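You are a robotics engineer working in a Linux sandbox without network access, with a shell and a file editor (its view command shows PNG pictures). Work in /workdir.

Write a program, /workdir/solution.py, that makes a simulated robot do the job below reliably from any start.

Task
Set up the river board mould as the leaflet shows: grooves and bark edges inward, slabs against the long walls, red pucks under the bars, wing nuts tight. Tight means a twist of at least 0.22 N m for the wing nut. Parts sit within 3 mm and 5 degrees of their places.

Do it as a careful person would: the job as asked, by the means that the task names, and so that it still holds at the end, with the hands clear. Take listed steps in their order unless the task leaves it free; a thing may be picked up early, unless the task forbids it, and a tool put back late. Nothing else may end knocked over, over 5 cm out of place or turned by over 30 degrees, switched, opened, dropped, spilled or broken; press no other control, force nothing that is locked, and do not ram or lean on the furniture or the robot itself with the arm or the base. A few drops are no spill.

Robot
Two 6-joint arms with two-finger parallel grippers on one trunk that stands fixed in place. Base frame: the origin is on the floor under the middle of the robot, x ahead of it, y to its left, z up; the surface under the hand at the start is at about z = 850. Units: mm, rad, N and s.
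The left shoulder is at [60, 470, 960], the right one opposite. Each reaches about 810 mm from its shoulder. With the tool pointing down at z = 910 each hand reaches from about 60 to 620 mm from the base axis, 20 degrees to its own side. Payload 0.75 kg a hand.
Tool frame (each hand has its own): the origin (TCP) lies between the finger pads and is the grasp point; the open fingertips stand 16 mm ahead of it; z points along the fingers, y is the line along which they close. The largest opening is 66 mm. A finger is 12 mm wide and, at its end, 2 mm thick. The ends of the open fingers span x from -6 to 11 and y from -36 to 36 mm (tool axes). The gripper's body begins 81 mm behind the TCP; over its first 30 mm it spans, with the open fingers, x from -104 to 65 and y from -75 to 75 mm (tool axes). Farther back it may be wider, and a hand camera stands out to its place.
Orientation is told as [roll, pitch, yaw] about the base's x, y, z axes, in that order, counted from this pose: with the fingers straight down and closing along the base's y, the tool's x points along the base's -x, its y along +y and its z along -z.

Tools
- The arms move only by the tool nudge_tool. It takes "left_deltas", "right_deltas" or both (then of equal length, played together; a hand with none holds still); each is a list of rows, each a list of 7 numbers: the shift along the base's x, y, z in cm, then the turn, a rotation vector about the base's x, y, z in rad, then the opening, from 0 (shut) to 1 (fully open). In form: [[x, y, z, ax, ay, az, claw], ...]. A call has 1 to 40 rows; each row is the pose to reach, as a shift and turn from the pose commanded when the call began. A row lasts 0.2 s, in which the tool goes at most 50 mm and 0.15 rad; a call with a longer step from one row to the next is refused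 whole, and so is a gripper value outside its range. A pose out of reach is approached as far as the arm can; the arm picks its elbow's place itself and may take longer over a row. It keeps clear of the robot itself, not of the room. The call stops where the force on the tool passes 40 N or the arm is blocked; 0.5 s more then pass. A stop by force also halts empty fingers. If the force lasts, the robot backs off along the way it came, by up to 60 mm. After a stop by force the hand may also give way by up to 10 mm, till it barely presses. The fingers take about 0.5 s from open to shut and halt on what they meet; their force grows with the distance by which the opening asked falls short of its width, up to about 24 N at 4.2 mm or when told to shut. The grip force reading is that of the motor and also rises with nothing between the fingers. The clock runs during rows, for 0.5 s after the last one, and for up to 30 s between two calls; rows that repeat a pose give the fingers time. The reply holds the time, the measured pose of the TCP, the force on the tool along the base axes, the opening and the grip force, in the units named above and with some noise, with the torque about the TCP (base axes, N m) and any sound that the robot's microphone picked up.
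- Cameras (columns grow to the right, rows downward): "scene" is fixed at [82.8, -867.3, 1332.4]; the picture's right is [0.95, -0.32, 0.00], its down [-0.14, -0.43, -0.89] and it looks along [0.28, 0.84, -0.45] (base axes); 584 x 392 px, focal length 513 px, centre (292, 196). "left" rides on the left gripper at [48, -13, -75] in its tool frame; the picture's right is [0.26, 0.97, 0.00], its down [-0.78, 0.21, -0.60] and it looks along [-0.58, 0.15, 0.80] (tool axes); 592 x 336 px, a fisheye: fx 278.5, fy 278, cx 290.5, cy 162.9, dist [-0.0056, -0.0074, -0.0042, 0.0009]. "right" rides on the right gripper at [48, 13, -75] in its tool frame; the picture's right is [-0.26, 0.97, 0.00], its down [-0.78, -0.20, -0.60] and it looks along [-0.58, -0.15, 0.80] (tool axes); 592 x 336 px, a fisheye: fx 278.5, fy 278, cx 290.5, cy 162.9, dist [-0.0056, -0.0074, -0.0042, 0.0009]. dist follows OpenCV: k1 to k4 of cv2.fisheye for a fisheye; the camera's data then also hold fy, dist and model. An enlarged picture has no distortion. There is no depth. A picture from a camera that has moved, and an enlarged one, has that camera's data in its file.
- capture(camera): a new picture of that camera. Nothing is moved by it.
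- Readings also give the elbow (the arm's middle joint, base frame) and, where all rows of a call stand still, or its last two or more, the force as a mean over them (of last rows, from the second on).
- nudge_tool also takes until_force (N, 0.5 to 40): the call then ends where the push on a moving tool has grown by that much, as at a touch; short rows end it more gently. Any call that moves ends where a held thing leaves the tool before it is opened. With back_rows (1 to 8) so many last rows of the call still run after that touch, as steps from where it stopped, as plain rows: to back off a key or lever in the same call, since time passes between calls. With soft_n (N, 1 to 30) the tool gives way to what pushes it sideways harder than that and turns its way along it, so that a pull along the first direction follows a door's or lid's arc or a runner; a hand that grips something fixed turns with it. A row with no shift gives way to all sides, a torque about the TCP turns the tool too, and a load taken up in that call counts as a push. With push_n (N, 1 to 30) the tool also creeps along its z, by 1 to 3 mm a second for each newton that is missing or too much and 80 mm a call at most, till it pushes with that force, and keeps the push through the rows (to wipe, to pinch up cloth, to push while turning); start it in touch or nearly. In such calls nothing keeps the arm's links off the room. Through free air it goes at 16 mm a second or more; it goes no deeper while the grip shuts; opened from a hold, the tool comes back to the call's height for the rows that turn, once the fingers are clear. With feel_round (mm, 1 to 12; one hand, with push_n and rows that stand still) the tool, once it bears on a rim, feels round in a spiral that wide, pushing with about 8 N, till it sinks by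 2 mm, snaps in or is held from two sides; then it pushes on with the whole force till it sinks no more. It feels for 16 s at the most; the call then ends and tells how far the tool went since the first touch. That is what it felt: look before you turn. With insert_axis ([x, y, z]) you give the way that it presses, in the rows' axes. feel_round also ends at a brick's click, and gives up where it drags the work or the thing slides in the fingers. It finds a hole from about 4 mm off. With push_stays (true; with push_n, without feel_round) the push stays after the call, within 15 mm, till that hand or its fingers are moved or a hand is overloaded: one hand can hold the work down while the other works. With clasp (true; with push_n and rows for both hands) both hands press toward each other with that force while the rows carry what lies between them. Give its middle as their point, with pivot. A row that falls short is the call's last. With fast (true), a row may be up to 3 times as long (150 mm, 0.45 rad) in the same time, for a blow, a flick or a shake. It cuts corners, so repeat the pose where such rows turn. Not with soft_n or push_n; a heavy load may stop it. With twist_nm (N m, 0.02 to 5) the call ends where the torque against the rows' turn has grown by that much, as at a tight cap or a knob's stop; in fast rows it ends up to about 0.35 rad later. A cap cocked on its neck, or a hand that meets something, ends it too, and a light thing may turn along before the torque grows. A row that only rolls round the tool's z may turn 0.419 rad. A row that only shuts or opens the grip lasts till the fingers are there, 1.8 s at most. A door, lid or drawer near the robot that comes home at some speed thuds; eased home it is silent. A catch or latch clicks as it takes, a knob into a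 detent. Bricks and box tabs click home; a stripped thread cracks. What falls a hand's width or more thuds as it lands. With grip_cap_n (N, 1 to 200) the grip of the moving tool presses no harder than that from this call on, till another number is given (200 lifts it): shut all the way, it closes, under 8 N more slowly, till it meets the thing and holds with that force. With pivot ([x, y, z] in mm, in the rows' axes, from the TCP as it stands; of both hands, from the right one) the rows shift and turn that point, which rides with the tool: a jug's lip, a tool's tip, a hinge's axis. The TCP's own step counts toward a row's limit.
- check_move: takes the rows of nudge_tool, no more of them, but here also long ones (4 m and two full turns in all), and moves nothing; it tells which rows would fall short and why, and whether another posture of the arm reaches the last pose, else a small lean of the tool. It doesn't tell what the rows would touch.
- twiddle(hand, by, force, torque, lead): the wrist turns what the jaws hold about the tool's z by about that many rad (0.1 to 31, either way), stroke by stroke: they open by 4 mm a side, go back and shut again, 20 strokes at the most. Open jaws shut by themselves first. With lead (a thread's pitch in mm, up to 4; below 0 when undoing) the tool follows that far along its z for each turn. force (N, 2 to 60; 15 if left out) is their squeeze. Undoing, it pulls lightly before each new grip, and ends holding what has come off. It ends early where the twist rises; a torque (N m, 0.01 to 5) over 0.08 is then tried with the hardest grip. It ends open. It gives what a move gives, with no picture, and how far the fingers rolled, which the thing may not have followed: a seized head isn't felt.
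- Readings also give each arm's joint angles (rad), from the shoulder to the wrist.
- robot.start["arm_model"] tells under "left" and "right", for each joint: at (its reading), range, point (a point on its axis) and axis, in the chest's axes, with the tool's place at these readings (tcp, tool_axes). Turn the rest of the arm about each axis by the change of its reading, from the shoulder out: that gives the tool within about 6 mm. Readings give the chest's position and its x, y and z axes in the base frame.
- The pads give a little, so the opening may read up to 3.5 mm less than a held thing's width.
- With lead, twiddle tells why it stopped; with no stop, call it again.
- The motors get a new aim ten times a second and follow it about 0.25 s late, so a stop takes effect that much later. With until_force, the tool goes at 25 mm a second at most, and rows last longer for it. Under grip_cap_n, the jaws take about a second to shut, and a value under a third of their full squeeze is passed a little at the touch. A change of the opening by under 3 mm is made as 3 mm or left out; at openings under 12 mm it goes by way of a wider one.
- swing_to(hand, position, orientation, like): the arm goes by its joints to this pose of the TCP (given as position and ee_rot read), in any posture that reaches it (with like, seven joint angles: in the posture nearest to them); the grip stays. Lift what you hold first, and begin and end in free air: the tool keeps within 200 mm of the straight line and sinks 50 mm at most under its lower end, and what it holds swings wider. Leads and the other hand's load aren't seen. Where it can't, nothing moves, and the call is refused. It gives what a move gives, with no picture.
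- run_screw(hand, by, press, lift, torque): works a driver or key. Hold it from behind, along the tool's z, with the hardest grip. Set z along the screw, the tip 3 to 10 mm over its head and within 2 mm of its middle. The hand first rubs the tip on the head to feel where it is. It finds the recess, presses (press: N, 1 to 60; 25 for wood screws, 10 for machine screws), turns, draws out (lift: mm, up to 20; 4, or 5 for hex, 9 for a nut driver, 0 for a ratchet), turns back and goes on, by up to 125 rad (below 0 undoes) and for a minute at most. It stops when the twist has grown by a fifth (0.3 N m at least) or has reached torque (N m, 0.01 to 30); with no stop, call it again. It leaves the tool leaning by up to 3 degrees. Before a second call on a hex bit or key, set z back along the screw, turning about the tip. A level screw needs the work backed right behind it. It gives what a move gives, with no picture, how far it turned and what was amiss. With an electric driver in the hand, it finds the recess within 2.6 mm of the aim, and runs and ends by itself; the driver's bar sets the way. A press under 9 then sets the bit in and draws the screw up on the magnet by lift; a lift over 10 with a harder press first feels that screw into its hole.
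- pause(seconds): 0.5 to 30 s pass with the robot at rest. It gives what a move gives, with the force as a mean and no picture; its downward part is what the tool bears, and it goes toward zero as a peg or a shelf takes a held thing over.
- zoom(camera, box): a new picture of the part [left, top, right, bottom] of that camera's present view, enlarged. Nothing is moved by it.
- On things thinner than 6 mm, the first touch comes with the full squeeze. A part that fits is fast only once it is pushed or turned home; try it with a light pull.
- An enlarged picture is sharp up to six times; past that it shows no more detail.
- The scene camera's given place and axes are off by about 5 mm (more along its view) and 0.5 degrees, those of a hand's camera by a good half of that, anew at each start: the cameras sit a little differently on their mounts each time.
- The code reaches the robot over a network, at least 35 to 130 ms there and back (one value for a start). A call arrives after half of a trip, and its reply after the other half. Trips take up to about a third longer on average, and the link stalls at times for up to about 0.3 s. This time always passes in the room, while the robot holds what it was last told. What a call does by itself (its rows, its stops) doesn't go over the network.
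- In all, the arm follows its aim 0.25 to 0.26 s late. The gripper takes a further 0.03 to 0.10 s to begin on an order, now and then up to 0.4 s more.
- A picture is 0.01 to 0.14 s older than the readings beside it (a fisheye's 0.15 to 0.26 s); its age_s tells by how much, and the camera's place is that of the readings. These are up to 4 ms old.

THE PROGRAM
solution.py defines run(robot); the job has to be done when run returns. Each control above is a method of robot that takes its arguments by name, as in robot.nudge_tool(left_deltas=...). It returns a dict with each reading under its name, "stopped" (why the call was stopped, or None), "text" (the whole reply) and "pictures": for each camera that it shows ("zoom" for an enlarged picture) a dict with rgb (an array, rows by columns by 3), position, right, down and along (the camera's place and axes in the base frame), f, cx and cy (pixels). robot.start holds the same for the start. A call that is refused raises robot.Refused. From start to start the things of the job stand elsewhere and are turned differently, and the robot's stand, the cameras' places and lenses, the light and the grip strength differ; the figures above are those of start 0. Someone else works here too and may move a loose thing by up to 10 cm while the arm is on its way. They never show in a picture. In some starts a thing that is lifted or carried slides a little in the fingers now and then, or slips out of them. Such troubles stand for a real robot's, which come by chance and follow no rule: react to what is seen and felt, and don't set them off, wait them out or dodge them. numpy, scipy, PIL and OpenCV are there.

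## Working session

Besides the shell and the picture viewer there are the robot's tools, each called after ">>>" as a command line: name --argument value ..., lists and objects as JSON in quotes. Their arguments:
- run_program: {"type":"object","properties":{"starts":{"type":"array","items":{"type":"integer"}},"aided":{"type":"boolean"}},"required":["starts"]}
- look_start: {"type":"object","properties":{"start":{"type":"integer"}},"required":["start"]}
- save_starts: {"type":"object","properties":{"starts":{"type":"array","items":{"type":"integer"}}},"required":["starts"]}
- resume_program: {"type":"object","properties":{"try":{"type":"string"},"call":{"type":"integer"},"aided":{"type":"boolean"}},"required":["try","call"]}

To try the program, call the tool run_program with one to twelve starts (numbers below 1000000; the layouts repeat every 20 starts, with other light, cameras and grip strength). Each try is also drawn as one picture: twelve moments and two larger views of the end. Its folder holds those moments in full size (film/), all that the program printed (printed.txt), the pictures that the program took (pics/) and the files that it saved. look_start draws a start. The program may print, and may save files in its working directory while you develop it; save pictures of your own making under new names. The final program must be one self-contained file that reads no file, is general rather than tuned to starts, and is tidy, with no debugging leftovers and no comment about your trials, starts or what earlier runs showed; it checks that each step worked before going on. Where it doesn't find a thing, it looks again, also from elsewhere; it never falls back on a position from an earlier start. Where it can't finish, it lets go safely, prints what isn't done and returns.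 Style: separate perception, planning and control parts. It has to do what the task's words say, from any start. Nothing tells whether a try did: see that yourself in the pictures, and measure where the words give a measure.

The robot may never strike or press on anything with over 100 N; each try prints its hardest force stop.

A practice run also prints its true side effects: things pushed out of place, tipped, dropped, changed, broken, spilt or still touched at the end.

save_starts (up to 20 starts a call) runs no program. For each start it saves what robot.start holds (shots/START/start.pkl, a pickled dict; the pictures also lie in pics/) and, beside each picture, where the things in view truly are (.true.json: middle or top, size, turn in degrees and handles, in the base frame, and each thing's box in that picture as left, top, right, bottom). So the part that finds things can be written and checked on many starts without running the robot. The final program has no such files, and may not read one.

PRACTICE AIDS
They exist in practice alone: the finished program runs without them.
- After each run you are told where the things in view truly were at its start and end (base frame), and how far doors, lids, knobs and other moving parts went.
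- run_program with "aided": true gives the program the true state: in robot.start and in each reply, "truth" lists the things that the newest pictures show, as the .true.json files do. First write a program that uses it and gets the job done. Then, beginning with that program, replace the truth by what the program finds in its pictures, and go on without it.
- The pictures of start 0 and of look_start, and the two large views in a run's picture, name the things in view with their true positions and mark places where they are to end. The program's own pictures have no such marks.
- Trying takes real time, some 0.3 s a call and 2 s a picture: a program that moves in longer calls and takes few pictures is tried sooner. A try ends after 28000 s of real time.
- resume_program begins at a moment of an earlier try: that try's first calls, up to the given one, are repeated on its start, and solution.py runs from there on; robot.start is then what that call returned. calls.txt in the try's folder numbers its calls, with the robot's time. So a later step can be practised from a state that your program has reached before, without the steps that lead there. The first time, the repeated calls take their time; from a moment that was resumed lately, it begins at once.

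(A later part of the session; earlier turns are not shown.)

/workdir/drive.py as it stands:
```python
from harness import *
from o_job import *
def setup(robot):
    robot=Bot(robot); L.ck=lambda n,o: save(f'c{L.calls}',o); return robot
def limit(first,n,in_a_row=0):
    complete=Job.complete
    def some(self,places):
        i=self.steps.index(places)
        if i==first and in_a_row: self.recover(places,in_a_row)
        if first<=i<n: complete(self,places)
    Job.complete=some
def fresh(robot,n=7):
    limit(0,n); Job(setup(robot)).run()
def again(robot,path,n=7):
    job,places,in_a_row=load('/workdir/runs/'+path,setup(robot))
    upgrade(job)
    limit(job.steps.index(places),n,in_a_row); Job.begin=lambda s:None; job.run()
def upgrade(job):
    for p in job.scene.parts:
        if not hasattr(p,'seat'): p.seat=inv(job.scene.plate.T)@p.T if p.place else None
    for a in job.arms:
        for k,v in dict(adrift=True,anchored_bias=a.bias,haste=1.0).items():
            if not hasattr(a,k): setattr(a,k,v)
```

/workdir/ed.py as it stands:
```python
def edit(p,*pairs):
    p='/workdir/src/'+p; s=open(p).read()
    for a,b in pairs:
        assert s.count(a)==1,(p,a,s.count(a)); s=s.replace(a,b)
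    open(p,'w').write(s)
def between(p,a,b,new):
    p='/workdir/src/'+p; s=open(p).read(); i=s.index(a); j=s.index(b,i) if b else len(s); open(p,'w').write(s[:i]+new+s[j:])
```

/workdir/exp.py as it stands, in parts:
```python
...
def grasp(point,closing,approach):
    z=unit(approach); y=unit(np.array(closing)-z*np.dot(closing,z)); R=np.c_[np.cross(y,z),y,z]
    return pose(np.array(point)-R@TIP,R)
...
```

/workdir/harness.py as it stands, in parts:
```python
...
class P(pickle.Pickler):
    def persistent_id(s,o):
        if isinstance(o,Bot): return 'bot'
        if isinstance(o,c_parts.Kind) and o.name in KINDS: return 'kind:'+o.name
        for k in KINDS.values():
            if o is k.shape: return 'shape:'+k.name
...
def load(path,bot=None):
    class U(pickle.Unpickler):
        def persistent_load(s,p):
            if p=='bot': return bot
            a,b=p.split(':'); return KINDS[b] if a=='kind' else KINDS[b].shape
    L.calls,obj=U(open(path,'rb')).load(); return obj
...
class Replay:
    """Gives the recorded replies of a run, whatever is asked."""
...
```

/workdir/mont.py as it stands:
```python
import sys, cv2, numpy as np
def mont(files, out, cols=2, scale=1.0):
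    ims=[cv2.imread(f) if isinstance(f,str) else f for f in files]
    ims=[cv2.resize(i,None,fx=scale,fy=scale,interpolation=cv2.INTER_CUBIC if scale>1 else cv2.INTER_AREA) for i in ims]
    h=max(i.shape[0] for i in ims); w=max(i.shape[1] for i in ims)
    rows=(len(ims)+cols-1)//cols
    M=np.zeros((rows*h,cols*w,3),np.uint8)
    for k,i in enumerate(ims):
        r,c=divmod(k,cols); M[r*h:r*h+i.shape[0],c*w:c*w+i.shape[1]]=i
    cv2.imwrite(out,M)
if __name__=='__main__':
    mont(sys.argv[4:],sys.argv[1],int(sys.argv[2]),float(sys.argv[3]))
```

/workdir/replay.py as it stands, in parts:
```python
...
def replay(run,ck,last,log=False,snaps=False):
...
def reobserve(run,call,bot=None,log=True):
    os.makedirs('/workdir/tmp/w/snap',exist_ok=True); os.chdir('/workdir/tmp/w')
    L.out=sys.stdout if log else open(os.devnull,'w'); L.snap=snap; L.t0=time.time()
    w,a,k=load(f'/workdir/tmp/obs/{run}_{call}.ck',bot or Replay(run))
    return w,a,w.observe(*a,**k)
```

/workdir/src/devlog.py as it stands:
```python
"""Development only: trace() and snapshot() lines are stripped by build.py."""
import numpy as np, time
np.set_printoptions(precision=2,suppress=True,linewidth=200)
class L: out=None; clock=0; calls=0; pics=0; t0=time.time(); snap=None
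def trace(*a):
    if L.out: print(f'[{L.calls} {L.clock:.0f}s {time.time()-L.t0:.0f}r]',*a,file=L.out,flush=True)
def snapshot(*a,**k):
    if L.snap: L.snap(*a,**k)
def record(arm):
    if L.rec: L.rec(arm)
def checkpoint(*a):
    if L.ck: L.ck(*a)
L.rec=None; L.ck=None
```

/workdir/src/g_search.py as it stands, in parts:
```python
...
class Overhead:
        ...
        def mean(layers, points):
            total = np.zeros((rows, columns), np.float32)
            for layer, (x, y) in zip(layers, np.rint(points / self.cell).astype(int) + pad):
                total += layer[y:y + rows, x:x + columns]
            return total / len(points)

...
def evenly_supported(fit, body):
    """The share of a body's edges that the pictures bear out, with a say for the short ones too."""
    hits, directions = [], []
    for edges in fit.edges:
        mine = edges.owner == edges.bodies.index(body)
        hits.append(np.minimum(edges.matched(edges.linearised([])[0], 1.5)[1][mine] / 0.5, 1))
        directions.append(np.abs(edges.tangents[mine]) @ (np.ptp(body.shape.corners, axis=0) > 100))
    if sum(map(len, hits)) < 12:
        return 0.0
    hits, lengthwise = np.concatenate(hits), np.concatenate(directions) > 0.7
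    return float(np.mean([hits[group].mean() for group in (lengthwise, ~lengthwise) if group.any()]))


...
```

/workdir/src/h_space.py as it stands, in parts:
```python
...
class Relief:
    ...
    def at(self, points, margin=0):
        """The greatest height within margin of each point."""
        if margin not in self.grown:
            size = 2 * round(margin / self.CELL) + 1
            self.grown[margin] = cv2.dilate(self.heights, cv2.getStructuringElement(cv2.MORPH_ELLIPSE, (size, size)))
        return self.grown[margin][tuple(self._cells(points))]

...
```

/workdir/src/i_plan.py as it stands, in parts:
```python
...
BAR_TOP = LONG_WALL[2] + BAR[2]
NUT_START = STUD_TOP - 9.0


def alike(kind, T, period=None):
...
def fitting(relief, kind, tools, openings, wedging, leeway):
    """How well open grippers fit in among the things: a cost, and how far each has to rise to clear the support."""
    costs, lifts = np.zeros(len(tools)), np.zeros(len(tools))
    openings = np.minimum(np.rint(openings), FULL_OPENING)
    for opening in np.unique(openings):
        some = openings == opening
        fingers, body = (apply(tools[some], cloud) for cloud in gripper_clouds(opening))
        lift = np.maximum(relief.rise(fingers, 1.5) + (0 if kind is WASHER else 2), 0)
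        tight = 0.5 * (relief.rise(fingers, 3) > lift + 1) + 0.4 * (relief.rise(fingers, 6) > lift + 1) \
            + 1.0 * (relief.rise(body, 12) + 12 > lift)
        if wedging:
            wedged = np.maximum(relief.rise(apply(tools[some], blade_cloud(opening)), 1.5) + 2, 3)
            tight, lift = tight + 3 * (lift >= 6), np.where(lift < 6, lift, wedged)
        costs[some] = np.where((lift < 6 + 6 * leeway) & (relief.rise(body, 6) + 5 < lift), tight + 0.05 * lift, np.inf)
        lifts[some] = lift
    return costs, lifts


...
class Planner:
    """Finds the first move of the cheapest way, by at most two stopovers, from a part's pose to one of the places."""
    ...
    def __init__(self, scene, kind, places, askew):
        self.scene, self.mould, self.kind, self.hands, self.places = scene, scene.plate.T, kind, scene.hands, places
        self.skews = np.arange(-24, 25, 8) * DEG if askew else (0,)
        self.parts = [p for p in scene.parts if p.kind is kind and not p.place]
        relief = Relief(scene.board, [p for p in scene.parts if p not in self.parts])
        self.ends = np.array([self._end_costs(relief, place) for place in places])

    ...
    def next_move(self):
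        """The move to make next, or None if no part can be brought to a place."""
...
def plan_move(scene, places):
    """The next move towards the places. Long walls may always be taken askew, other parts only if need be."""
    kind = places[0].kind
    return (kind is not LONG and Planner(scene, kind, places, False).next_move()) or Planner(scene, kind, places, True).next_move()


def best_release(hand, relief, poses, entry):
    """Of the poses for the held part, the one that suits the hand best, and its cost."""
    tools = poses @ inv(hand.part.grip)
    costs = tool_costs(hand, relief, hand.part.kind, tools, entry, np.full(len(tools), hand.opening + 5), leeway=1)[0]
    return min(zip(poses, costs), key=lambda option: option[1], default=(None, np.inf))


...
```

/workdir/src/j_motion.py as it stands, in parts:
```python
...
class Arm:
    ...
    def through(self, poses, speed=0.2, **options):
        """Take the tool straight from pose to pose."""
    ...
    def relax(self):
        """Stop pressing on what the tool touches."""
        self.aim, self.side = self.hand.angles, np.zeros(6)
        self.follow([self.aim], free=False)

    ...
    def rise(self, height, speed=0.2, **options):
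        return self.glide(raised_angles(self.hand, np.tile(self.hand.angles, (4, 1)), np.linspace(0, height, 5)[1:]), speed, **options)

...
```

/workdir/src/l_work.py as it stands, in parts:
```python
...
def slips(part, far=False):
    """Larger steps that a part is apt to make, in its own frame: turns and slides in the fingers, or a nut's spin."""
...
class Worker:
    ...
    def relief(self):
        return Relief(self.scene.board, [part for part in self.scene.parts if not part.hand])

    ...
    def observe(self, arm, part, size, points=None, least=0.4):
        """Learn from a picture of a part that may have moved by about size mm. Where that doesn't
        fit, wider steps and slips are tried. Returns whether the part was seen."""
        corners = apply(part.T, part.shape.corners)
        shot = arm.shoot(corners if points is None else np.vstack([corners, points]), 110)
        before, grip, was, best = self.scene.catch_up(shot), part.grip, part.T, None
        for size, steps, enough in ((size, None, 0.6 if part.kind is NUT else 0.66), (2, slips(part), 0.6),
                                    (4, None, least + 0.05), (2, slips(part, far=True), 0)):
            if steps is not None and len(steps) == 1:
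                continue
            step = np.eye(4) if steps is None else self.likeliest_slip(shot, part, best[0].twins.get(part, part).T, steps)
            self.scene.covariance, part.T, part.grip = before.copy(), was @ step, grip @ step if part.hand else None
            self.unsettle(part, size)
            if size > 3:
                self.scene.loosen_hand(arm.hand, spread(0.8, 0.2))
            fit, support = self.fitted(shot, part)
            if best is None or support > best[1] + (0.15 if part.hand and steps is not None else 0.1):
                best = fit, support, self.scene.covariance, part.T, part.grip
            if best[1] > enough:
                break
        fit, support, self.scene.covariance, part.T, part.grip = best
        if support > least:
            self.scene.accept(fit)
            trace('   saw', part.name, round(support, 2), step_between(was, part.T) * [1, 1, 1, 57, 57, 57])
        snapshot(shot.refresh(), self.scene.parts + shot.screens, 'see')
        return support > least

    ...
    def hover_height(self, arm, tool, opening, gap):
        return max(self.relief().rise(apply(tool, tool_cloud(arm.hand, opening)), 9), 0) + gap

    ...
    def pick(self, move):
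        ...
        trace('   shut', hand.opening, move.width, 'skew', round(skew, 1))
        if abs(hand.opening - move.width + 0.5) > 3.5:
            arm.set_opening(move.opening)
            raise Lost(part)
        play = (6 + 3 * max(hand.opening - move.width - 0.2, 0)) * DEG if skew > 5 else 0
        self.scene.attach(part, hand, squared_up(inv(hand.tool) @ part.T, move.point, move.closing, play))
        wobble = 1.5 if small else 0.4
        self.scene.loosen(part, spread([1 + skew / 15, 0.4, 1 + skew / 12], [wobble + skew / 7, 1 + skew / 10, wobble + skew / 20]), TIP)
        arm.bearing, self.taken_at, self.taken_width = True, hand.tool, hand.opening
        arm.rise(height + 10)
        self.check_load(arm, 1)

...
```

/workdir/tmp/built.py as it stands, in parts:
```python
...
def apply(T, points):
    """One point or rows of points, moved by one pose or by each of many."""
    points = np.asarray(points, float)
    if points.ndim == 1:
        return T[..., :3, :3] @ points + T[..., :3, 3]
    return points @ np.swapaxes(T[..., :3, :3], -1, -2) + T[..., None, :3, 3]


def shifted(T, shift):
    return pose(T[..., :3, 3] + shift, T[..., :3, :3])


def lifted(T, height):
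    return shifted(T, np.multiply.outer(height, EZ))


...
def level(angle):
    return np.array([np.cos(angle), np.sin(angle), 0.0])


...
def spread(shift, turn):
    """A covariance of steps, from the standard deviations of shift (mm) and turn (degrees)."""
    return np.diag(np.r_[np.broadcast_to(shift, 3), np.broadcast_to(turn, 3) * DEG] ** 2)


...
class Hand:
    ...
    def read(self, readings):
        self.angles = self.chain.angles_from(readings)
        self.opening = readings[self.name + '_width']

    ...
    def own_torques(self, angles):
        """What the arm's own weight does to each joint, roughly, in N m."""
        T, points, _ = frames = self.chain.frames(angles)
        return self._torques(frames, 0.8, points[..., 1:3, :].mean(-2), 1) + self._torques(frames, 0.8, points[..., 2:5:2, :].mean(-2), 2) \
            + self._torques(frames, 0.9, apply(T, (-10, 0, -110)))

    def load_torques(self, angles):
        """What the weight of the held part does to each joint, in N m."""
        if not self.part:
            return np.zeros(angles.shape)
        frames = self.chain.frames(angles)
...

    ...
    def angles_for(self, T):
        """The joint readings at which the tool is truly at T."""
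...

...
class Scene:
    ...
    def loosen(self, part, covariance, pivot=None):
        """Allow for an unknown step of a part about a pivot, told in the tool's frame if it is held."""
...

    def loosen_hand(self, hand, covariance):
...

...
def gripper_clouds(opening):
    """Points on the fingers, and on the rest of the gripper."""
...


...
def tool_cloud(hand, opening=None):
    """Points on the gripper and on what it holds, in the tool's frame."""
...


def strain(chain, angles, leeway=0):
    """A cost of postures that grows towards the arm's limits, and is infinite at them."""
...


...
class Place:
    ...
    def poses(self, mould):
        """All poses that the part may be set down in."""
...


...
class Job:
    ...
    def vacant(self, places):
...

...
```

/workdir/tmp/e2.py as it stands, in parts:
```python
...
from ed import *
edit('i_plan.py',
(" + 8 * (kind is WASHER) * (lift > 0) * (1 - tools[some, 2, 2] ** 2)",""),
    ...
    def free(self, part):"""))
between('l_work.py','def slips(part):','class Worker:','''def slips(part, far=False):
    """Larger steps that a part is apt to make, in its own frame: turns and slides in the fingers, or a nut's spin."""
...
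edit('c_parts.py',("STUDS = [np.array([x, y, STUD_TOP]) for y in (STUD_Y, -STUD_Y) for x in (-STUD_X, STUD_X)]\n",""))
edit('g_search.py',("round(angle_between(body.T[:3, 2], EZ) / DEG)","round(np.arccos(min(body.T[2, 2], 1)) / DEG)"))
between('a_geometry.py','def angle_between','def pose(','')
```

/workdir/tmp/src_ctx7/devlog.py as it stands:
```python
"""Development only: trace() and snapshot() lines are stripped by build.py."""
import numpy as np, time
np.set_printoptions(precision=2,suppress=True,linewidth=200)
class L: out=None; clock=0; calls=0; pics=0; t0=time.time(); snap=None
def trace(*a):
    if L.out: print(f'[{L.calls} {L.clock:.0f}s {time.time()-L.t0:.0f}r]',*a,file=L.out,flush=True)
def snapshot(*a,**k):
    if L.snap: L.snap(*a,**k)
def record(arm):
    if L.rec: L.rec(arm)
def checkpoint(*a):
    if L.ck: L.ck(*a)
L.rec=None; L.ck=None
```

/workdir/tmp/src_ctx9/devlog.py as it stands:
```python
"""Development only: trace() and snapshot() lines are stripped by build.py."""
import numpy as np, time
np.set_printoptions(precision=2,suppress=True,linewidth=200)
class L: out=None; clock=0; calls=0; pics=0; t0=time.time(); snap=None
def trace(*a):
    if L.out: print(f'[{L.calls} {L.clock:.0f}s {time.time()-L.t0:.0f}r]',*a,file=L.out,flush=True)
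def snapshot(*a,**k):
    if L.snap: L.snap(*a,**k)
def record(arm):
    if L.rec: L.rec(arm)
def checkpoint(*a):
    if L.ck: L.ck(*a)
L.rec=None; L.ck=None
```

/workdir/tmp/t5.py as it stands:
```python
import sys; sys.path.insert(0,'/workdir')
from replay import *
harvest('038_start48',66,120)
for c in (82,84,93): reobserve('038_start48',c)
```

```bash
cd /workdir && python3 - <<'EOF'
s=open('harness.py').read()
s=s.replace("if isinstance(o,Bot): return 'bot'","if isinstance(o,(Bot,Replay)): return 'bot'")
open('harness.py','w').write(s)
EOF
python3 tmp/t5.py | cut -c1-420
```

```text
END (121, 'nudge_tool')
[82 278s 0r]    fit right [  0.69 205.  ] [-0.05 -0.02 -0.3  -0.05  0.    0.02] ['long wall 0.55']
[82 278s 1r]    slips [0.57 0.11 0.07 0.09 0.06 0.29 0.11 0.08 0.07 0.06 0.67 0.1  0.06 0.08 0.05 0.21 0.06 0.25 0.07 0.07 0.21 0.13 0.05 0.07 0.04 0.14 0.06 0.12 0.06 0.08 0.14 0.12 0.05 0.07 0.04 0.27 0.28 0.27 0.12
 0.57 0.43 0.11 0.33 0.38]
[82 278s 1r]    fit right [  0.68 203.  ] [-0.04 -0.02 -0.29 -0.05  0.01  0.01] ['long wall 0.52']
[82 278s 1r]    fit right [  0.68 205.  ] [-0.14  0.02 -0.24 -0.04  0.02  0.03] ['long wall 0.47']
[82 278s 1r]    saw long wall 0.55 [-0.25  0.19  0.55  0.41 -0.09 -0.04]
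[84 278s 0r]    fit right [  0.64 198.  ] [ 0.02  0.02  0.13  0.01 -0.   -0.  ] ['long wall 0.48']
[84 278s 1r]    slips [0.56 0.12 0.06 0.1  0.05 0.51 0.08 0.07 0.05 0.05 0.65 0.09 0.05 0.07 0.05 0.15 0.06 0.25 0.07 0.06 0.16 0.09 0.05 0.09 0.07 0.14 0.09 0.15 0.05 0.1  0.13 0.12 0.05 0.1  0.06 0.26 0.15 0.36 0.15
 0.56 0.26 0.08 0.31 0.28]
[84 278s 1r]    fit right [  0.61 199.  ] [ 0.02  0.02  0.14  0.01 -0.   -0.  ] ['long wall 0.66']
[84 278s 1r]    saw long wall 0.66 [ 0.35 -0.97 -2.45 -5.05 -0.4  -0.68]
[93 278s 0r]    fit right [  0.62 198.  ] [-0.02 -0.01 -0.06 -0.01  0.    0.01] ['long wall 0.52']
[93 278s 1r]    slips [0.5  0.11 0.05 0.09 0.04 0.58 0.09 0.09 0.08 0.06 0.4  0.14 0.05 0.11 0.04 0.24 0.1  0.08 0.07 0.08 0.17 0.12 0.05 0.09 0.04 0.21 0.07 0.14 0.06 0.06 0.07 0.08 0.05 0.07 0.05 0.16 0.17 0.25 0.12
 0.5  0.2  0.09 0.21 0.25]
[93 278s 1r]    fit right [  0.71 198.  ] [-0.02 -0.01 -0.06 -0.01  0.    0.01] ['long wall 0.53']
[93 278s 1r]    fit right [  0.71 199.  ] [-0.04  0.   -0.05 -0.    0.01  0.  ] ['long wall 0.59']
[93 278s 1r]    saw long wall 0.52 [-0.09 -0.17  0.52  0.01 -0.1   0.02]
```

```bash
cd /workdir && cat viz.py | head -40; python3 mont.py tmp/a.png 2 1.0 runs/038_start48/snap/0075_see.jpg runs/038_start48/snap/0093_see.jpg
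```

```text
import sys; sys.path.insert(0,'/workdir/src')
from d_vision import *
from mont import mont
def draw(view,bodies,others=(),label=None,scale=1):
    im=np.clip(view.image[:,:,::-1],0,255).astype(np.uint8).copy()
    im=cv2.resize(im,None,fx=scale,fy=scale,interpolation=cv2.INTER_CUBIC)
    e=Edges(view,bodies,others)
    if len(e):
        e.search(4); m,w=e.matched(np.zeros(len(e)),1.5)
        for u,ww in zip(e.pixels,w):
            cv2.circle(im,tuple(np.rint(((u+0.5)*scale-0.5)*16).astype(int).tolist()),14,(0,255,0) if ww>0.3 else (255,0,255),-1,cv2.LINE_AA,4)
    if label: cv2.putText(im,str(label),(5,20),0,0.6,(0,255,255),2)
    return im
def cam_pose(p):
    R=np.c_[p['right'],p['down'],p['along']]; U,_,V=np.linalg.svd(R)
    return pose(p['position'],U@V)
```

View /workdir/tmp/a.png

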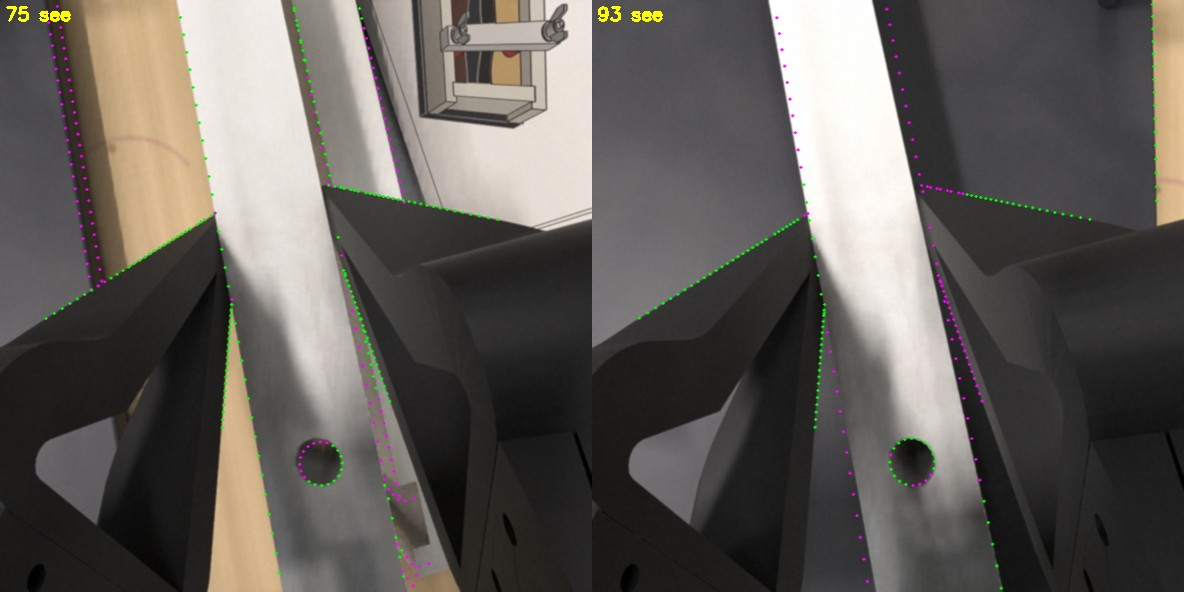

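```bash
cd /workdir && python3 - <<'EOF'
import sys; sys.path.insert(0,'/workdir')
from ed import *
edit('l_work.py',("""            if size > 3:
                self.scene.loosen_hand(arm.hand, spread(0.8, 0.2))
""","""            if size > 3:
                self.scene.loosen_hand(arm.hand, spread(0.8, 0.2))
            if size > 3 and part.hand:
                self.scene.loosen(part, spread([0, 1, 0], [3, 0, 1]), TIP)
"""))
EOF
cat > tmp/t5.py <<'EOF'
import sys; sys.path.insert(0,'/workdir')
from replay import *
for c in (79,82,84,93,106): reobserve('038_start48',c)
EOF
python3 tmp/t5.py | grep "fit\|saw" | cut -c1-420
```

```text
[79 0s 0r]    fit right [  0.76 291.  ] [ 0.1   0.06 -1.4  -0.09  0.03 -0.04] ['plate 0.53', 'long wall 0.83', 'long wall 0.63']
[79 0s 1r]    fit right [  0.65 298.  ] [-0.14  0.16 -0.73  0.02  0.1  -0.03] ['plate 0.26', 'long wall 0.91', 'long wall 0.57']
[79 0s 1r]    saw long wall 0.63 [-0.06  0.2  -0.99  0.56 -0.06  0.1 ]
[82 0s 0r]    fit right [  0.69 205.  ] [-0.05 -0.02 -0.3  -0.05  0.    0.02] ['long wall 0.55']
[82 0s 1r]    fit right [  0.68 203.  ] [-0.04 -0.02 -0.29 -0.05  0.01  0.01] ['long wall 0.52']
[82 0s 1r]    fit right [  0.8 210. ] [-0.16  0.03 -0.26 -0.04  0.01  0.04] ['long wall 0.72']
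[82 0s 1r]    saw long wall 0.72 [-0.64 -3.79 -6.98 -4.68 -0.56  0.42]
[84 0s 0r]    fit right [  0.64 198.  ] [ 0.02  0.02  0.13  0.01 -0.   -0.  ] ['long wall 0.48']
[84 0s 1r]    fit right [  0.61 199.  ] [ 0.02  0.02  0.14  0.01 -0.   -0.  ] ['long wall 0.66']
[84 0s 1r]    saw long wall 0.66 [ 0.35 -0.97 -2.45 -5.05 -0.4  -0.68]
[93 0s 0r]    fit right [  0.62 198.  ] [-0.02 -0.01 -0.06 -0.01  0.    0.01] ['long wall 0.52']
[93 0s 1r]    fit right [  0.71 198.  ] [-0.02 -0.01 -0.06 -0.01  0.    0.01] ['long wall 0.53']
[93 0s 1r]    fit right [  0.83 205.  ] [-0.06  0.01 -0.07 -0.   -0.01  0.01] ['long wall 0.71']
[93 0s 1r]    saw long wall 0.71 [-1.03 -3.13 -5.72 -0.97  0.11  1.24]
[106 0s 0r]    fit right [  0.59 193.  ] [-0.02  0.01 -0.05 -0.    0.    0.  ] ['long wall 0.54']
[106 0s 1r]    fit right [  0.69 194.  ] [-0.01  0.01 -0.05 -0.    0.   -0.  ] ['long wall 0.54']
[106 0s 1r]    fit right [  0.82 198.  ] [-0.15  0.02 -0.14 -0.    0.01  0.01] ['long wall 0.73']
[106 0s 1r]    saw long wall 0.73 [-1.11 -2.41 -5.89  0.08  0.23  1.25]
```

```bash
cd /workdir && python3 - <<'EOF'
import sys; sys.path.insert(0,'/workdir')
from ed import *
edit('g_search.py',("    return float(np.mean([hits[group].mean() for group in (lengthwise, ~lengthwise) if group.any()]))",
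"    return float(min(np.mean([hits[group].mean() for group in (lengthwise, ~lengthwise) if group.any()]), hits.mean() + 0.1))"))
edit('l_work.py',("""        for size, steps, enough in ((size, None, 0.6 if part.kind is NUT else 0.66), (2, slips(part), 0.6),
                                    (4, None, least + 0.05), (2, slips(part, far=True), 0)):
""","""        good = 0.6 if part.kind is NUT else 0.66
        for size, steps, enough in ((size, None, good), (2, slips(part), good), (4, None, least + 0.05), (2, slips(part, far=True), 0)):
"""),
("""        arm.bearing, self.taken_at, self.taken_width = True, hand.tool, hand.opening
        arm.rise(height + 10)
""","""        self.taken_at, self.taken_width = hand.tool, hand.opening
        slide = plan_slide(hand, self.relief(), SHOULDER_TORQUE - 0.15 * part.setbacks)
        if slide.any():
            trace('   slide in', slide)
            arm.relax()
            arm.through([shifted(hand.tool, slide)], 0.15, free=False)
        arm.bearing, self.taken_at = True, hand.tool
        arm.rise(max(height + 10, self.hover_height(arm, hand.tool, None, 12) * slide.any()))
"""))
edit('i_plan.py',("""def best_release(""","""def plan_slide(hand, relief, most_torque):
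    \"\"\"The shift over the free board that brings the held part near enough for the shoulder to lift it.\"\"\"
    lengths = np.arange(0, 121, 8.0)
    shifts = lengths[:, None, None] * np.array([level(angle) for angle in np.arange(24) * 15 * DEG])
    tools = shifted(hand.tool, shifts)
    angles = hand.angles_for(tools.reshape(-1, 4, 4)).reshape(*shifts.shape[:2], 6)
    excess = (hand.own_torques(angles) + hand.load_torques(angles))[..., 1] - most_torque
    if excess[0, 0] < 0:
        return np.zeros(3)
    rises = relief.rise(apply(tools, tool_cloud(hand)), 4.5)
    free = (rises < max(rises[0, 0], 0) + 4) & (strain(hand.chain, angles) <= strain(hand.chain, angles[0, 0]) + 1)
    costs = np.where(np.logical_and.accumulate(free), 500 * np.maximum(excess + 0.2, 0) + lengths[:, None], np.inf)
    return shifts.reshape(-1, 3)[costs.argmin()]


def best_release("""),
("NUT_START = STUD_TOP - 9.0\n","NUT_START = STUD_TOP - 9.0\nSHOULDER_TORQUE = 11.95\n"),
("np.arange(-24, 25, 8) * DEG if askew else (0,)","np.arange(-askew, askew + 1, 8) * DEG"),
("""    kind = places[0].kind
    return (kind is not LONG and Planner(scene, kind, places, False).next_move()) or Planner(scene, kind, places, True).next_move()
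""","""    kind = places[0].kind
    return next(filter(None, (Planner(scene, kind, places, askew).next_move() for askew in (24 * (kind is LONG), 40))), None)
"""),
("Long walls may always be taken askew, other parts only if need be.","Long walls may be taken a little askew, other parts only if need be."))
EOF
cat > tmp/t6.py <<'EOF'
import sys; sys.path.insert(0,'/workdir')
from replay import *
import l_work
job,places,_=load('runs/038_start51/c117.ck'); sc=job.scene
t=time.time(); m=plan_move(sc,job.vacant(places)); print(time.time()-t, m and (m.hand.name,m.cost,m.point,m.place,m.opening,(m.part.T@m.grasp)[:3,1:3].round(2)))
old=plan_slide
def ps(hand,relief,most):
    s=old(hand,relief,most); a=hand.angles_for(shifted(hand.tool,s))
    rises=relief.rise(apply(hand.tool,tool_cloud(hand)),4.5)
    print(L.calls,hand.name,hand.part.at.round(0),'rise',round(rises,1),s.round(0),[round((hand.own_torques(x)+hand.load_torques(x))[1],2) for x in (hand.angles,a)]); raise Replay.End
l_work.plan_slide=ps
for run,ck in (('038_start51',70),('038_start51',43),('038_start50',69),('038_start50',43),('038_start48',66),('038_start48',133),('038_start45',74),('038_start59',72),('038_start41',67)):
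    replay(run,ck,ck+12)
EOF
python3 tmp/t6.py | grep -v END
```

```text
0.510148286819458 ('right', np.float64(23.63021543112244), array([-45.,  -0.,  28.]), None, np.float64(64.13274122871834), array([[ 0.84,  0.48],
       [-0.08,  0.53],
       [ 0.53, -0.69]]))
75 right [648.  -2. 865.] rise 1.0 [-31.  -8.   0.] [np.float64(12.38), np.float64(11.74)]
49 right [576.   5. 862.] rise -0.1 [-11. -11.   0.] [np.float64(11.95), np.float64(11.61)]
73 right [641.   3. 863.] rise 2.7 [-28. -28.   0.] [np.float64(12.55), np.float64(11.71)]
50 right [571.  11. 862.] rise -0.0 [-14.  -8.   0.] [np.float64(11.99), np.float64(11.63)]
73 right [595.  29. 862.] rise 0.4 [-14. -54.   0.] [np.float64(12.38), np.float64(11.43)]
142 right [597.  30. 861.] rise 4.0 [-17. -62.   0.] [np.float64(12.31), np.float64(11.27)]
80 left [639.  62. 863.] rise 3.3 [ 0. 40.  0.] [np.float64(12.31), np.float64(11.88)]
78 right [640. -46. 864.] rise 0.4 [-28. -16.   0.] [np.float64(12.33), np.float64(11.61)]
72 left [651. 101. 864.] rise 2.1 [ 0. 40.  0.] [np.float64(12.1), np.float64(11.71)]
```

```bash
cd /workdir && cat > tmp/t7.py <<'EOF'
import sys; sys.path.insert(0,'/workdir')
from replay import *
import l_work
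def ps(hand,relief,most):
    for ang in (90,105,135,165,180):
        shifts=np.arange(0,81,8.)[:,None]*level(ang*DEG); tools=shifted(hand.tool,shifts); a=hand.angles_for(tools)
        f,b=gripper_clouds(25); held=apply(hand.part.grip,hand.part.shape.cloud)
        print(ang,*[relief.rise(apply(tools,c),4.5).round(0) for c in (f,b,held)],strain(hand.chain,a).round(1),sep='\n   ')
    raise Replay.End
l_work.plan_slide=ps
replay('038_start41',67,80)
EOF
python3 tmp/t7.py | head -26
```

```text
90
   [-15. -15. -15. -15. -15. -15. -15. -15. -15. -15. -15.]
   [-33. -33. -33. -33. -33.  -9.  -1. -27. -27. -27. -27.]
   [ 2.  2.  2.  2.  2.  2.  8. 14. 21. 21. 27.]
   [0.8 0.5 0.3 0.2 0.1 0.  0.  0.  0.  0.  0. ]
105
   [-15. -15. -15. -15. -15. -15. -15. -15. -15. -15. -15.]
   [-33. -33.   4.  11.   5.  20.  20.  13.  13. -27. -27.]
   [ 2.  2.  2.  2.  2.  2. 27. 27. 27. 27. 27.]
   [0.8 0.4 0.2 0.  0.  0.  0.  0.  0.  0.  0. ]
135
   [-15. -15. -15. -15. -15. -15. -15. -15. -15. -15. -15.]
   [-33. -33.  17.  32.  32.  32.  21.  15.   9.  16.  26.]
   [ 2.  2.  2.  2.  2.  2.  2.  2. 27. 27. 27.]
   [0.8 0.3 0.  0.  0.  0.  0.  0.  0.  0.  0. ]
165
   [-15. -15. -15. -15. -15. -15. -15. -15. -15. -12.  -7.]
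   [-33. -33.  23.  38.  38.  33.  33.  28.  31.  31.  38.]
   [2. 2. 2. 2. 2. 2. 2. 2. 2. 2. 2.]
   [0.8 0.2 0.  0.  0.  0.  0.  0.  0.  0.  0. ]
180
   [-15. -15. -15. -15. -15. -15. -15. -15. -15. -11.  -7.]
   [-33. -33.  23.  31.  26.  26.  20.   8.   2.   6.   1.]
   [2. 2. 2. 2. 2. 2. 2. 2. 2. 2. 2.]
   [0.8 0.3 0.1 0.  0.  0.  0.  0.  0.  0.  0. ]
END 
```

```bash
cd /workdir && W=190 ./lr 038_start41 811 850 "learn\| fit \|home [1-9]\|CK" | head -50;  W=190 ./lr 038_start42 972 1030 "learn\| fit \|home [1-9]\|CK\|seek" | head -60
```

```text
[811 1550s] pull 0.055 0.32
[812 1552s] pull 0.121 0.44
[813 1552s] pull 0.193 0.62
[814 1554s] stroke True True 1.37 -0.0
[816 1557s] slips [0.72 0.41 0.44 0.4 0.4 0.37 0.36 0.36 0.35 0.35 0.34 0.34 0.36 0.38 0.36 0.3 0.38 0.32 0.38 0.44]
[816 1557s] saw nut 0.47 [0.44 -0.18 -0.09 -0. -0. 2.52]
[816 1557s] === move nut right stop 19.3 [0. 0. 16.] lean 30
[820 1572s] saw nut 0.78 [0.03 0.2 0.03 -0.03 -0.11 1.15]
[820 1572s] home 0 [0.36 -1.52 -7.38] 1.1
[822 1574s] home 0 [-0.44 -0.4 -1.36] 0.2
[823 1576s] shut 39.7 40.7 skew 0.1
[825 1577s] saw nut 0.73 [-0.29 -0.37 -0.09 -0.51 0.24 0.08]
[825 1577s] release cost inf
[828 1580s] saw nut 0.72 [-0.24 -0.11 0.12 -0.05 0.19 0.04]
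[828 1580s] release cost inf
[831 1583s] saw nut 0.72 [0.01 -0.02 -0.01 -0.06 0.15 -0.04]
[831 1583s] release cost inf
[834 1587s] home 0 [-0.83 -0.04 -0.04] 0.2
[842 1602s] seek nut * 0.6 0.65 [419. -333. 870.] -72 90
[842 1602s] seek nut 0.3 0.34 [545. -284. 860.] 0 0
[842 1602s] seek nut 0.28 0.35 [472. -277. 860.] 110 0
[842 1602s] seek nut 0.28 0.31 [469. -278. 872.] 120 0
[842 1602s] seek nut 0.4 0.25 [424. -328. 872.] 159 0
[842 1602s] seek nut 0.28 0.29 [330. -261. 860.] 150 0
[842 1602s] seek nut 0.27 0.23 [419. -346. 870.] -118 90
[842 1602s] seek nut 0.27 0.23 [423. -346. 872.] 70 0
[842 1602s] refind [0.66, 0.66]
[850 1622s] seek nut 0.29 0.32 [544. -285. 860.] 0 0
[850 1622s] seek nut 0.24 0.33 [401. -270. 860.] 170 0
[850 1622s] seek nut 0.24 0.32 [472. -278. 860.] 149 0
[850 1622s] seek nut 0.23 0.3 [331. -262. 860.] 120 0
[850 1622s] seek nut 0.29 0.26 [538. -283. 872.] 0 0
[850 1622s] seek nut 0.23 0.26 [472. -278. 872.] 170 0
[850 1622s] seek nut 0.23 0.26 [399. -268. 872.] 170 0
[850 1622s] seek nut 0.22 0.25 [333. -262. 872.] 100 0
[850 1622s] refind [0.61]
[850 1622s] found nut [428.82 -330.19 870.45] -71.49709057996955 [-0.95 -0.32 0.]
[850 1622s] === move nut right stop 18.9 [0. 0. 16.] lean 51
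[972 1862s] saw nut 0.69 [-0.18 0.23 0.05 0. -0. 4.01]
[972 1862s] === move nut right stop 18.9 [0. -0. 16.] lean 30
[976 1875s] saw nut 0.79 [0.35 -0.13 -0.26 -0.39 0.35 -0.73]
[976 1875s] home 0 [0.76 1.41 -8.81] 0.7
[978 1878s] home 0 [0.02 -0. -1.69] 0.2
[980 1880s] shut 39.8 40.7 skew 0.1
[982 1882s] saw nut 0.76 [0.2 -0.15 0.68 1.19 0.41 -0.48]
[982 1882s] release cost inf
[985 1885s] saw nut 0.76 [0.02 0.03 -0.01 0.11 -0.02 -0.14]
[985 1885s] release cost inf
[988 1888s] saw nut 0.78 [-0.09 0.1 0.05 0.09 0.04 -0.03]
[988 1888s] release cost inf
[991 1892s] home 0 [-1.14 -0.02 -1.94] 0.4
[999 1912s] refind [0.77]
[999 1912s] found nut [529.15 -480.62 869.56] 44.98787578697185 [0.71 -0.71 0.01]
[999 1912s] === move nut right stop 19.0 [0. 0. 16.] lean 29
[1001 1919s] saw nut 0.77 [-0.37 -0.48 0.45 1.65 -0.33 -0.31]
[1001 1919s] home 0 [-1.24 -0.24 -10.34] 1.9
[1003 1922s] home 0 [-0.35 -0.17 -2.02] 0.3
[1005 1924s] shut 39.8 40.7 skew 0.2
[1007 1926s] saw nut 0.83 [0.15 -0.28 1.28 0.87 1.76 -0.16]
[1007 1926s] release cost inf
[1010 1929s] saw nut 0.81 [0.24 -0.29 0.14 -0.12 -0.06 0.03]
[1010 1929s] release cost inf
[1013 1932s] saw nut 0.85 [-0.15 0.1 0. -0.01 0.1 0.03]
[1013 1932s] release cost inf
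[1015 1935s] STOPPED nudge_tool stopped in row 4 (right hand): the held thing left the tool; the commanded pose is now the measured one
[1025 1960s] refind [0.72, 0.14]
[1025 1960s] found nut [526.55 -482.66 868.78] -159.27922740583682 [-0.35 0.94 -0.01]
[1025 1960s] === move nut right stop 18.7 [-0. -0. 16.] lean 41
[1027 1972s] saw nut 0.8 [-0.51 -0. 1.5 -1.06 0.2 1.21]
[1027 1972s] home 0 [-1.79 -2.85 -7.73] 2.0
[1029 1975s] home 0 [-0.29 0.22 -1.44] 0.2
[1030 1977s] shut 39.8 40.7 skew 0.1
```

```bash
cd /workdir && cat > tmp/t8.py <<'EOF'
import sys; sys.path.insert(0,'/workdir')
from replay import *
import l_work
def br(hand,relief,poses,entry):
    tools=poses@inv(hand.part.grip); print(L.calls,hand.part.name,len(poses),'grip',hand.part.grip[:3].round(2).tolist(), 'tip in part',apply(inv(hand.part.grip),TIP).round(1))
    f,b=gripper_clouds(round(hand.opening+5))
    for T,P in list(zip(tools,poses))[:6]:
        print(P[:3,3].round(0),'lean',round(np.arccos(-T[2,2])/DEG),'fingers',relief.rise(apply(T,f),1.5).round(1),'body',relief.rise(apply(T,b),6).round(1),'strain',[strain(hand.chain,hand.angles_for(lifted(T,h)),1) for h in (0,entry)],hand.angles_for(T).round(2))
    raise Replay.End
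l_work.best_release=br
op=Worker.pick
def pick(self,m):
    print('planned tip',apply(m.grasp,TIP).round(1),'z',m.grasp[:3,2].round(2),'x',m.grasp[:3,0].round(2)); op(self,m)
Worker.pick=pick
for run,ck in (('038_start42',972),('038_start42',999),('038_start41',816),('038_start45',994)):
    c=[int(f.split('/c')[-1][:-3]) for f in glob.glob(f'/workdir/runs/{run}/c*.ck')]; ck=min(c,key=lambda x:abs(x-ck))
    replay(run,ck,ck+14)
EOF
python3 tmp/t8.py | grep -v END | cut -c1-220
```

```text
planned tip [ 0.  -3.6 14.3] z [-0.   -0.87 -0.5 ] x [ 0.   -0.5   0.87]
982 wing nut 2 grip [[0.0, -0.48, 0.87, -9.45], [-1.0, 0.01, 0.01, -0.02], [-0.01, -0.87, -0.48, 19.61]] tip in part [ 0.1 -3.3 13.3]
[381. -19. 905.] lean 61 fingers -8.7 body 37.9 strain [array(inf), array(inf)] [ 0.71 -0.09 -0.46  0.97  2.27  1.16]
[381. -19. 905.] lean 61 fingers 1.1 body -1.7 strain [array(0.), array(0.)] [ 1.3  -0.75  1.27 -1.21  1.14 -1.23]
planned tip [-0.  -2.9 14.3] z [-0.   -0.87 -0.5 ] x [ 0.   -0.5   0.87]
1007 wing nut 2 grip [[0.01, -0.48, 0.88, -10.33], [-1.0, -0.01, 0.0, 0.1], [0.01, -0.88, -0.48, 17.96]] tip in part [ 0.2 -5.  13.4]
[381. -19. 905.] lean 62 fingers -8.8 body 39.4 strain [array(inf), array(inf)] [ 0.72 -0.08 -0.47  0.97  2.28  1.16]
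[381. -19. 905.] lean 62 fingers 1.2 body -1.4 strain [array(0.), array(0.)] [ 1.29 -0.76  1.29 -1.24  1.13 -1.21]
planned tip [ 0.  -2.3 14.1] z [-0.   -0.87 -0.48] x [-0.   -0.48  0.87]
825 wing nut 2 grip [[-0.0, -0.49, 0.87, -8.29], [-1.0, 0.01, -0.0, -0.25], [-0.01, -0.87, -0.49, 21.43]] tip in part [-0.3 -1.3 13.2]
[324. -95. 862.] lean 60 fingers -8.8 body 83.3 strain [array(inf), array(inf)] [ 0.73 -0.07  0.09  0.77  2.4   0.94]
[324. -95. 862.] lean 60 fingers -8.8 body 19.8 strain [array(0.), array(0.)] [ 1.35 -0.98  1.88 -1.5   0.97 -0.74]
planned tip [ 0.  -3.6 14.3] z [-0.   -0.87 -0.5 ] x [ 0.   -0.5   0.87]
1004 wing nut 2 grip [[-0.0, -0.47, 0.88, -11.36], [-1.0, -0.0, -0.0, -0.06], [0.0, -0.88, -0.47, 20.13]] tip in part [-0.1 -3.5 15.3]
[373.  88. 904.] lean 62 fingers -10.9 body 38.1 strain [array(inf), array(inf)] [ 0.82 -0.07 -1.    0.98  2.2   1.34]
[373.  88. 904.] lean 62 fingers -0.7 body -3.3 strain [array(1.46), array(1.66)] [ 1.35 -0.31  0.43 -1.14  1.41 -1.49]
```

```bash
cd /workdir && python3 - <<'EOF'
import sys; sys.path.insert(0,'/workdir')
from ed import *
edit('i_plan.py',("(relief.rise(body, 6) + 5 < lift)","(relief.rise(body, 6 - 3 * leeway) + 5 - 5 * leeway < lift)"))
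EOF
W=150 ./lr 038_start41 850 1051 "learn\| fit \|home \|CK\|stroke\|pull\|seek nut 0.[0-3]\|misses\|saw nut 0.[6-9]" | head -60; ./lg runs/038_start41 | grep "seek nut" | head -14 | cut -c1-100
```

```text
[850 1622s] seek nut 0.29 0.32 [544. -285. 860.] 0 0
[850 1622s] seek nut 0.24 0.33 [401. -270. 860.] 170 0
[850 1622s] seek nut 0.24 0.32 [472. -278. 860.] 149 0
[850 1622s] seek nut 0.23 0.3 [331. -262. 860.] 120 0
[850 1622s] seek nut 0.29 0.26 [538. -283. 872.] 0 0
[850 1622s] seek nut 0.23 0.26 [472. -278. 872.] 170 0
[850 1622s] seek nut 0.23 0.26 [399. -268. 872.] 170 0
[850 1622s] seek nut 0.22 0.25 [333. -262. 872.] 100 0
[850 1622s] refind [0.61]
[850 1622s] found nut [428.82 -330.19 870.45] -71.49709057996955 [-0.95 -0.32 0.]
[850 1622s] === move nut right stop 18.9 [0. 0. 16.] lean 51
[852 1633s] saw nut 0.7 [-0.15 0.19 0.61 5.74 0.9 -0.69]
[856 1639s] shut 39.7 40.7 skew 0.2
[858 1640s] saw nut 0.72 [-0.35 0.08 -0.26 1.46 -0.63 0.25]
[858 1640s] release cost 1.1129805534866546
[861 1651s] saw nut 0.73 [0.58 0.05 -1.09 -0.05 -1. 0.08]
[863 1653s] saw nut 0.74 [0.09 0.06 -0.21 0.04 -0.17 0.04]
[870 1660s] saw nut 0.69 [0.02 0.08 -0. 0. -0.01 -0.81]
[870 1660s] placed [-0.03 1.58 -0. 0.01 0. -0.94]
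[870 1660s] === move nut left place 3.0 [0. 0. 6.5] lean 15
[873 1676s] saw nut 0.74 [-0.05 -0.71 0.08 -0.01 0. -0.95]
[876 1681s] shut 15.4 16.0 skew 0.2
[878 1683s] saw nut 0.87 [0.09 -0.04 -0.04 0.22 0.62 1.63]
[878 1683s] release cost 1.0581664803528346
[880 1690s] saw nut 0.9 [0.47 0.57 0.1 0.7 -0.75 0.02]
[881 1690s] mould 0.87
[883 1692s] saw nut 0.87 [0.14 0.11 0.06 0.15 -0.15 0.02]
[887 1696s] saw nut 0.83 [-0.05 -0.07 -0.28 0.54 -0.85 -0.08]
[893 1703s] saw nut 0.79 [0.19 -0.61 0.03 0. 0. 0.08]
[893 1703s] placed [0.24 0.18 0.03 -0. 0. -0.09]
[895 1710s] saw nut 0.72 [0.18 0.21 0.12 -0. 0. -0.53]
[899 1719s] saw nut 0.79 [0.16 0.06 -0.05 -0.01 -0. 0.12]
[902 1726s] saw nut 0.74 [0. 0.03 -0. -0.01 -0. 1.39]
[905 1733s] saw nut 0.76 [0.01 0.01 -0.04 -0.01 -0. 1.7]
[908 1740s] saw nut 0.78 [0.01 0.01 0.02 -0. -0. 1.97]
[911 1747s] saw nut 0.78 [-0.01 0.01 -0.02 -0. -0. 0.34]
[914 1754s] saw nut 0.77 [-0.02 0.01 -0.04 -0.01 -0. 2.25]
[918 1762s] saw nut 0.78 [0.02 0.01 -0.09 -0. -0. 1.17]
[921 1768s] saw nut 0.75 [0.02 0. -0.01 -0. -0. 0.88]
[924 1775s] saw nut 0.8 [-0. 0.02 -0.07 -0. -0. 1.25]
[927 1785s] saw nut 0.8 [-0.01 0.02 0.04 -0. -0. -0.58]
[930 1794s] saw nut 0.76 [-0.01 0.01 -0.07 -0. 0. 0.62]
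[933 1803s] saw nut 0.76 [-0.01 0. -0.21 -0. -0. 1.89]
[934 1808s] STOPPED nudge_tool stopped in row 13 (left hand): the torque grew by the amount asked; the commanded pose is now the measured one
[941 1815s] saw nut 0.65 [0.12 -0.2 0.25 -0. -0. 3.17]
[955 1842s] seek nut 0.56 0.33 [304. -30. 912.] -92 89
[955 1842s] seek nut 0.57 0.31 [304. -33. 927.] -93 90
[955 1842s] seek nut 0.58 0.3 [301. -6. 889.] 79 0
[955 1842s] seek nut 0.58 0.3 [299. 1. 872.] 84 0
[955 1842s] seek nut 0.57 0.29 [299. 5. 860.] 84 0
[955 1842s] seek nut 0.57 0.25 [304. -21. 929.] 84 0
[955 1842s] seek nut 0.55 0.24 [284. -109. 914.] 90 0
[955 1842s] seek nut 0.57 0.24 [304. -14. 914.] 84 0
[976 1898s] seek nut 0.63 0.35 [343. 320. 928.] -90 88
[976 1898s] seek nut 0.68 0.32 [305. 223. 929.] 84 0
[976 1898s] seek nut 0.64 0.33 [322. 420. 889.] 90 0
[976 1898s] seek nut 0.67 0.29 [302. 233. 914.] 79 0
[976 1898s] seek nut 0.65 0.27 [307. 214. 945.] 82 0
[976 1898s] seek nut 0.63 0.27 [331. 414. 914.] 90 0
[976 1898s] seek nut 0.65 0.26 [300. 248. 889.] 154 0
[43 91s] seek nut * 0.84 0.77 [419. -334. 870.] -72 90
[43 91s] seek nut * 0.77 0.76 [394. -333. 872.] 84 0
[43 91s] seek nut * 0.79 0.72 [324. -325. 872.] 84 0
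[43 91s] seek nut 0.57 0.49 [534. -347. 872.] 82 0
[43 91s] seek nut 0.64 0.44 [404. -326. 870.] 21 91
[43 91s] seek nut 0.57 0.35 [401. -332. 870.] 58 90
[43 91s] seek nut 0.69 0.32 [422. -329. 872.] 150 0
[43 91s] seek nut 0.46 0.36 [403. -329. 870.] 36 89
[43 91s] seek nut 0.44 0.34 [684. 264. 870.] -43 90
[43 91s] seek nut 0.5 0.25 [407. -331. 872.] 36 0
[43 91s] seek nut 0.43 0.25 [329. -326. 870.] 87 91
[43 91s] seek nut 0.39 0.24 [670. 263. 870.] -30 90
[43 91s] seek nut 0.41 0.23 [329. -332. 871.] -98 90
[842 1602s] seek nut * 0.6 0.65 [419. -333. 870.] -72 90
```

```bash
cd /workdir && ls runs/038_start41/snap | tail -52 | head -20 | tr '\n' ' '; cd runs/038_start41/snap && python3 /workdir/mont.py /workdir/tmp/a.png 3 0.7 $(ls *look.jpg | awk '$0>"0941"' | head -6)
```

```text
0933_see.jpg 0941_see.jpg 0945_look.jpg 0947_look.jpg 0949_look.jpg 0951_look.jpg 0953_look.jpg 0955_look.jpg 0958_look.jpg 0960_look.jpg 0962_look.jpg 0964_look.jpg 0966_look.jpg 0968_look.jpg 0970_look.jpg 0972_look.jpg 0974_look.jpg 0976_look.jpg 0979_look.jpg 0981_look.jpg 
```

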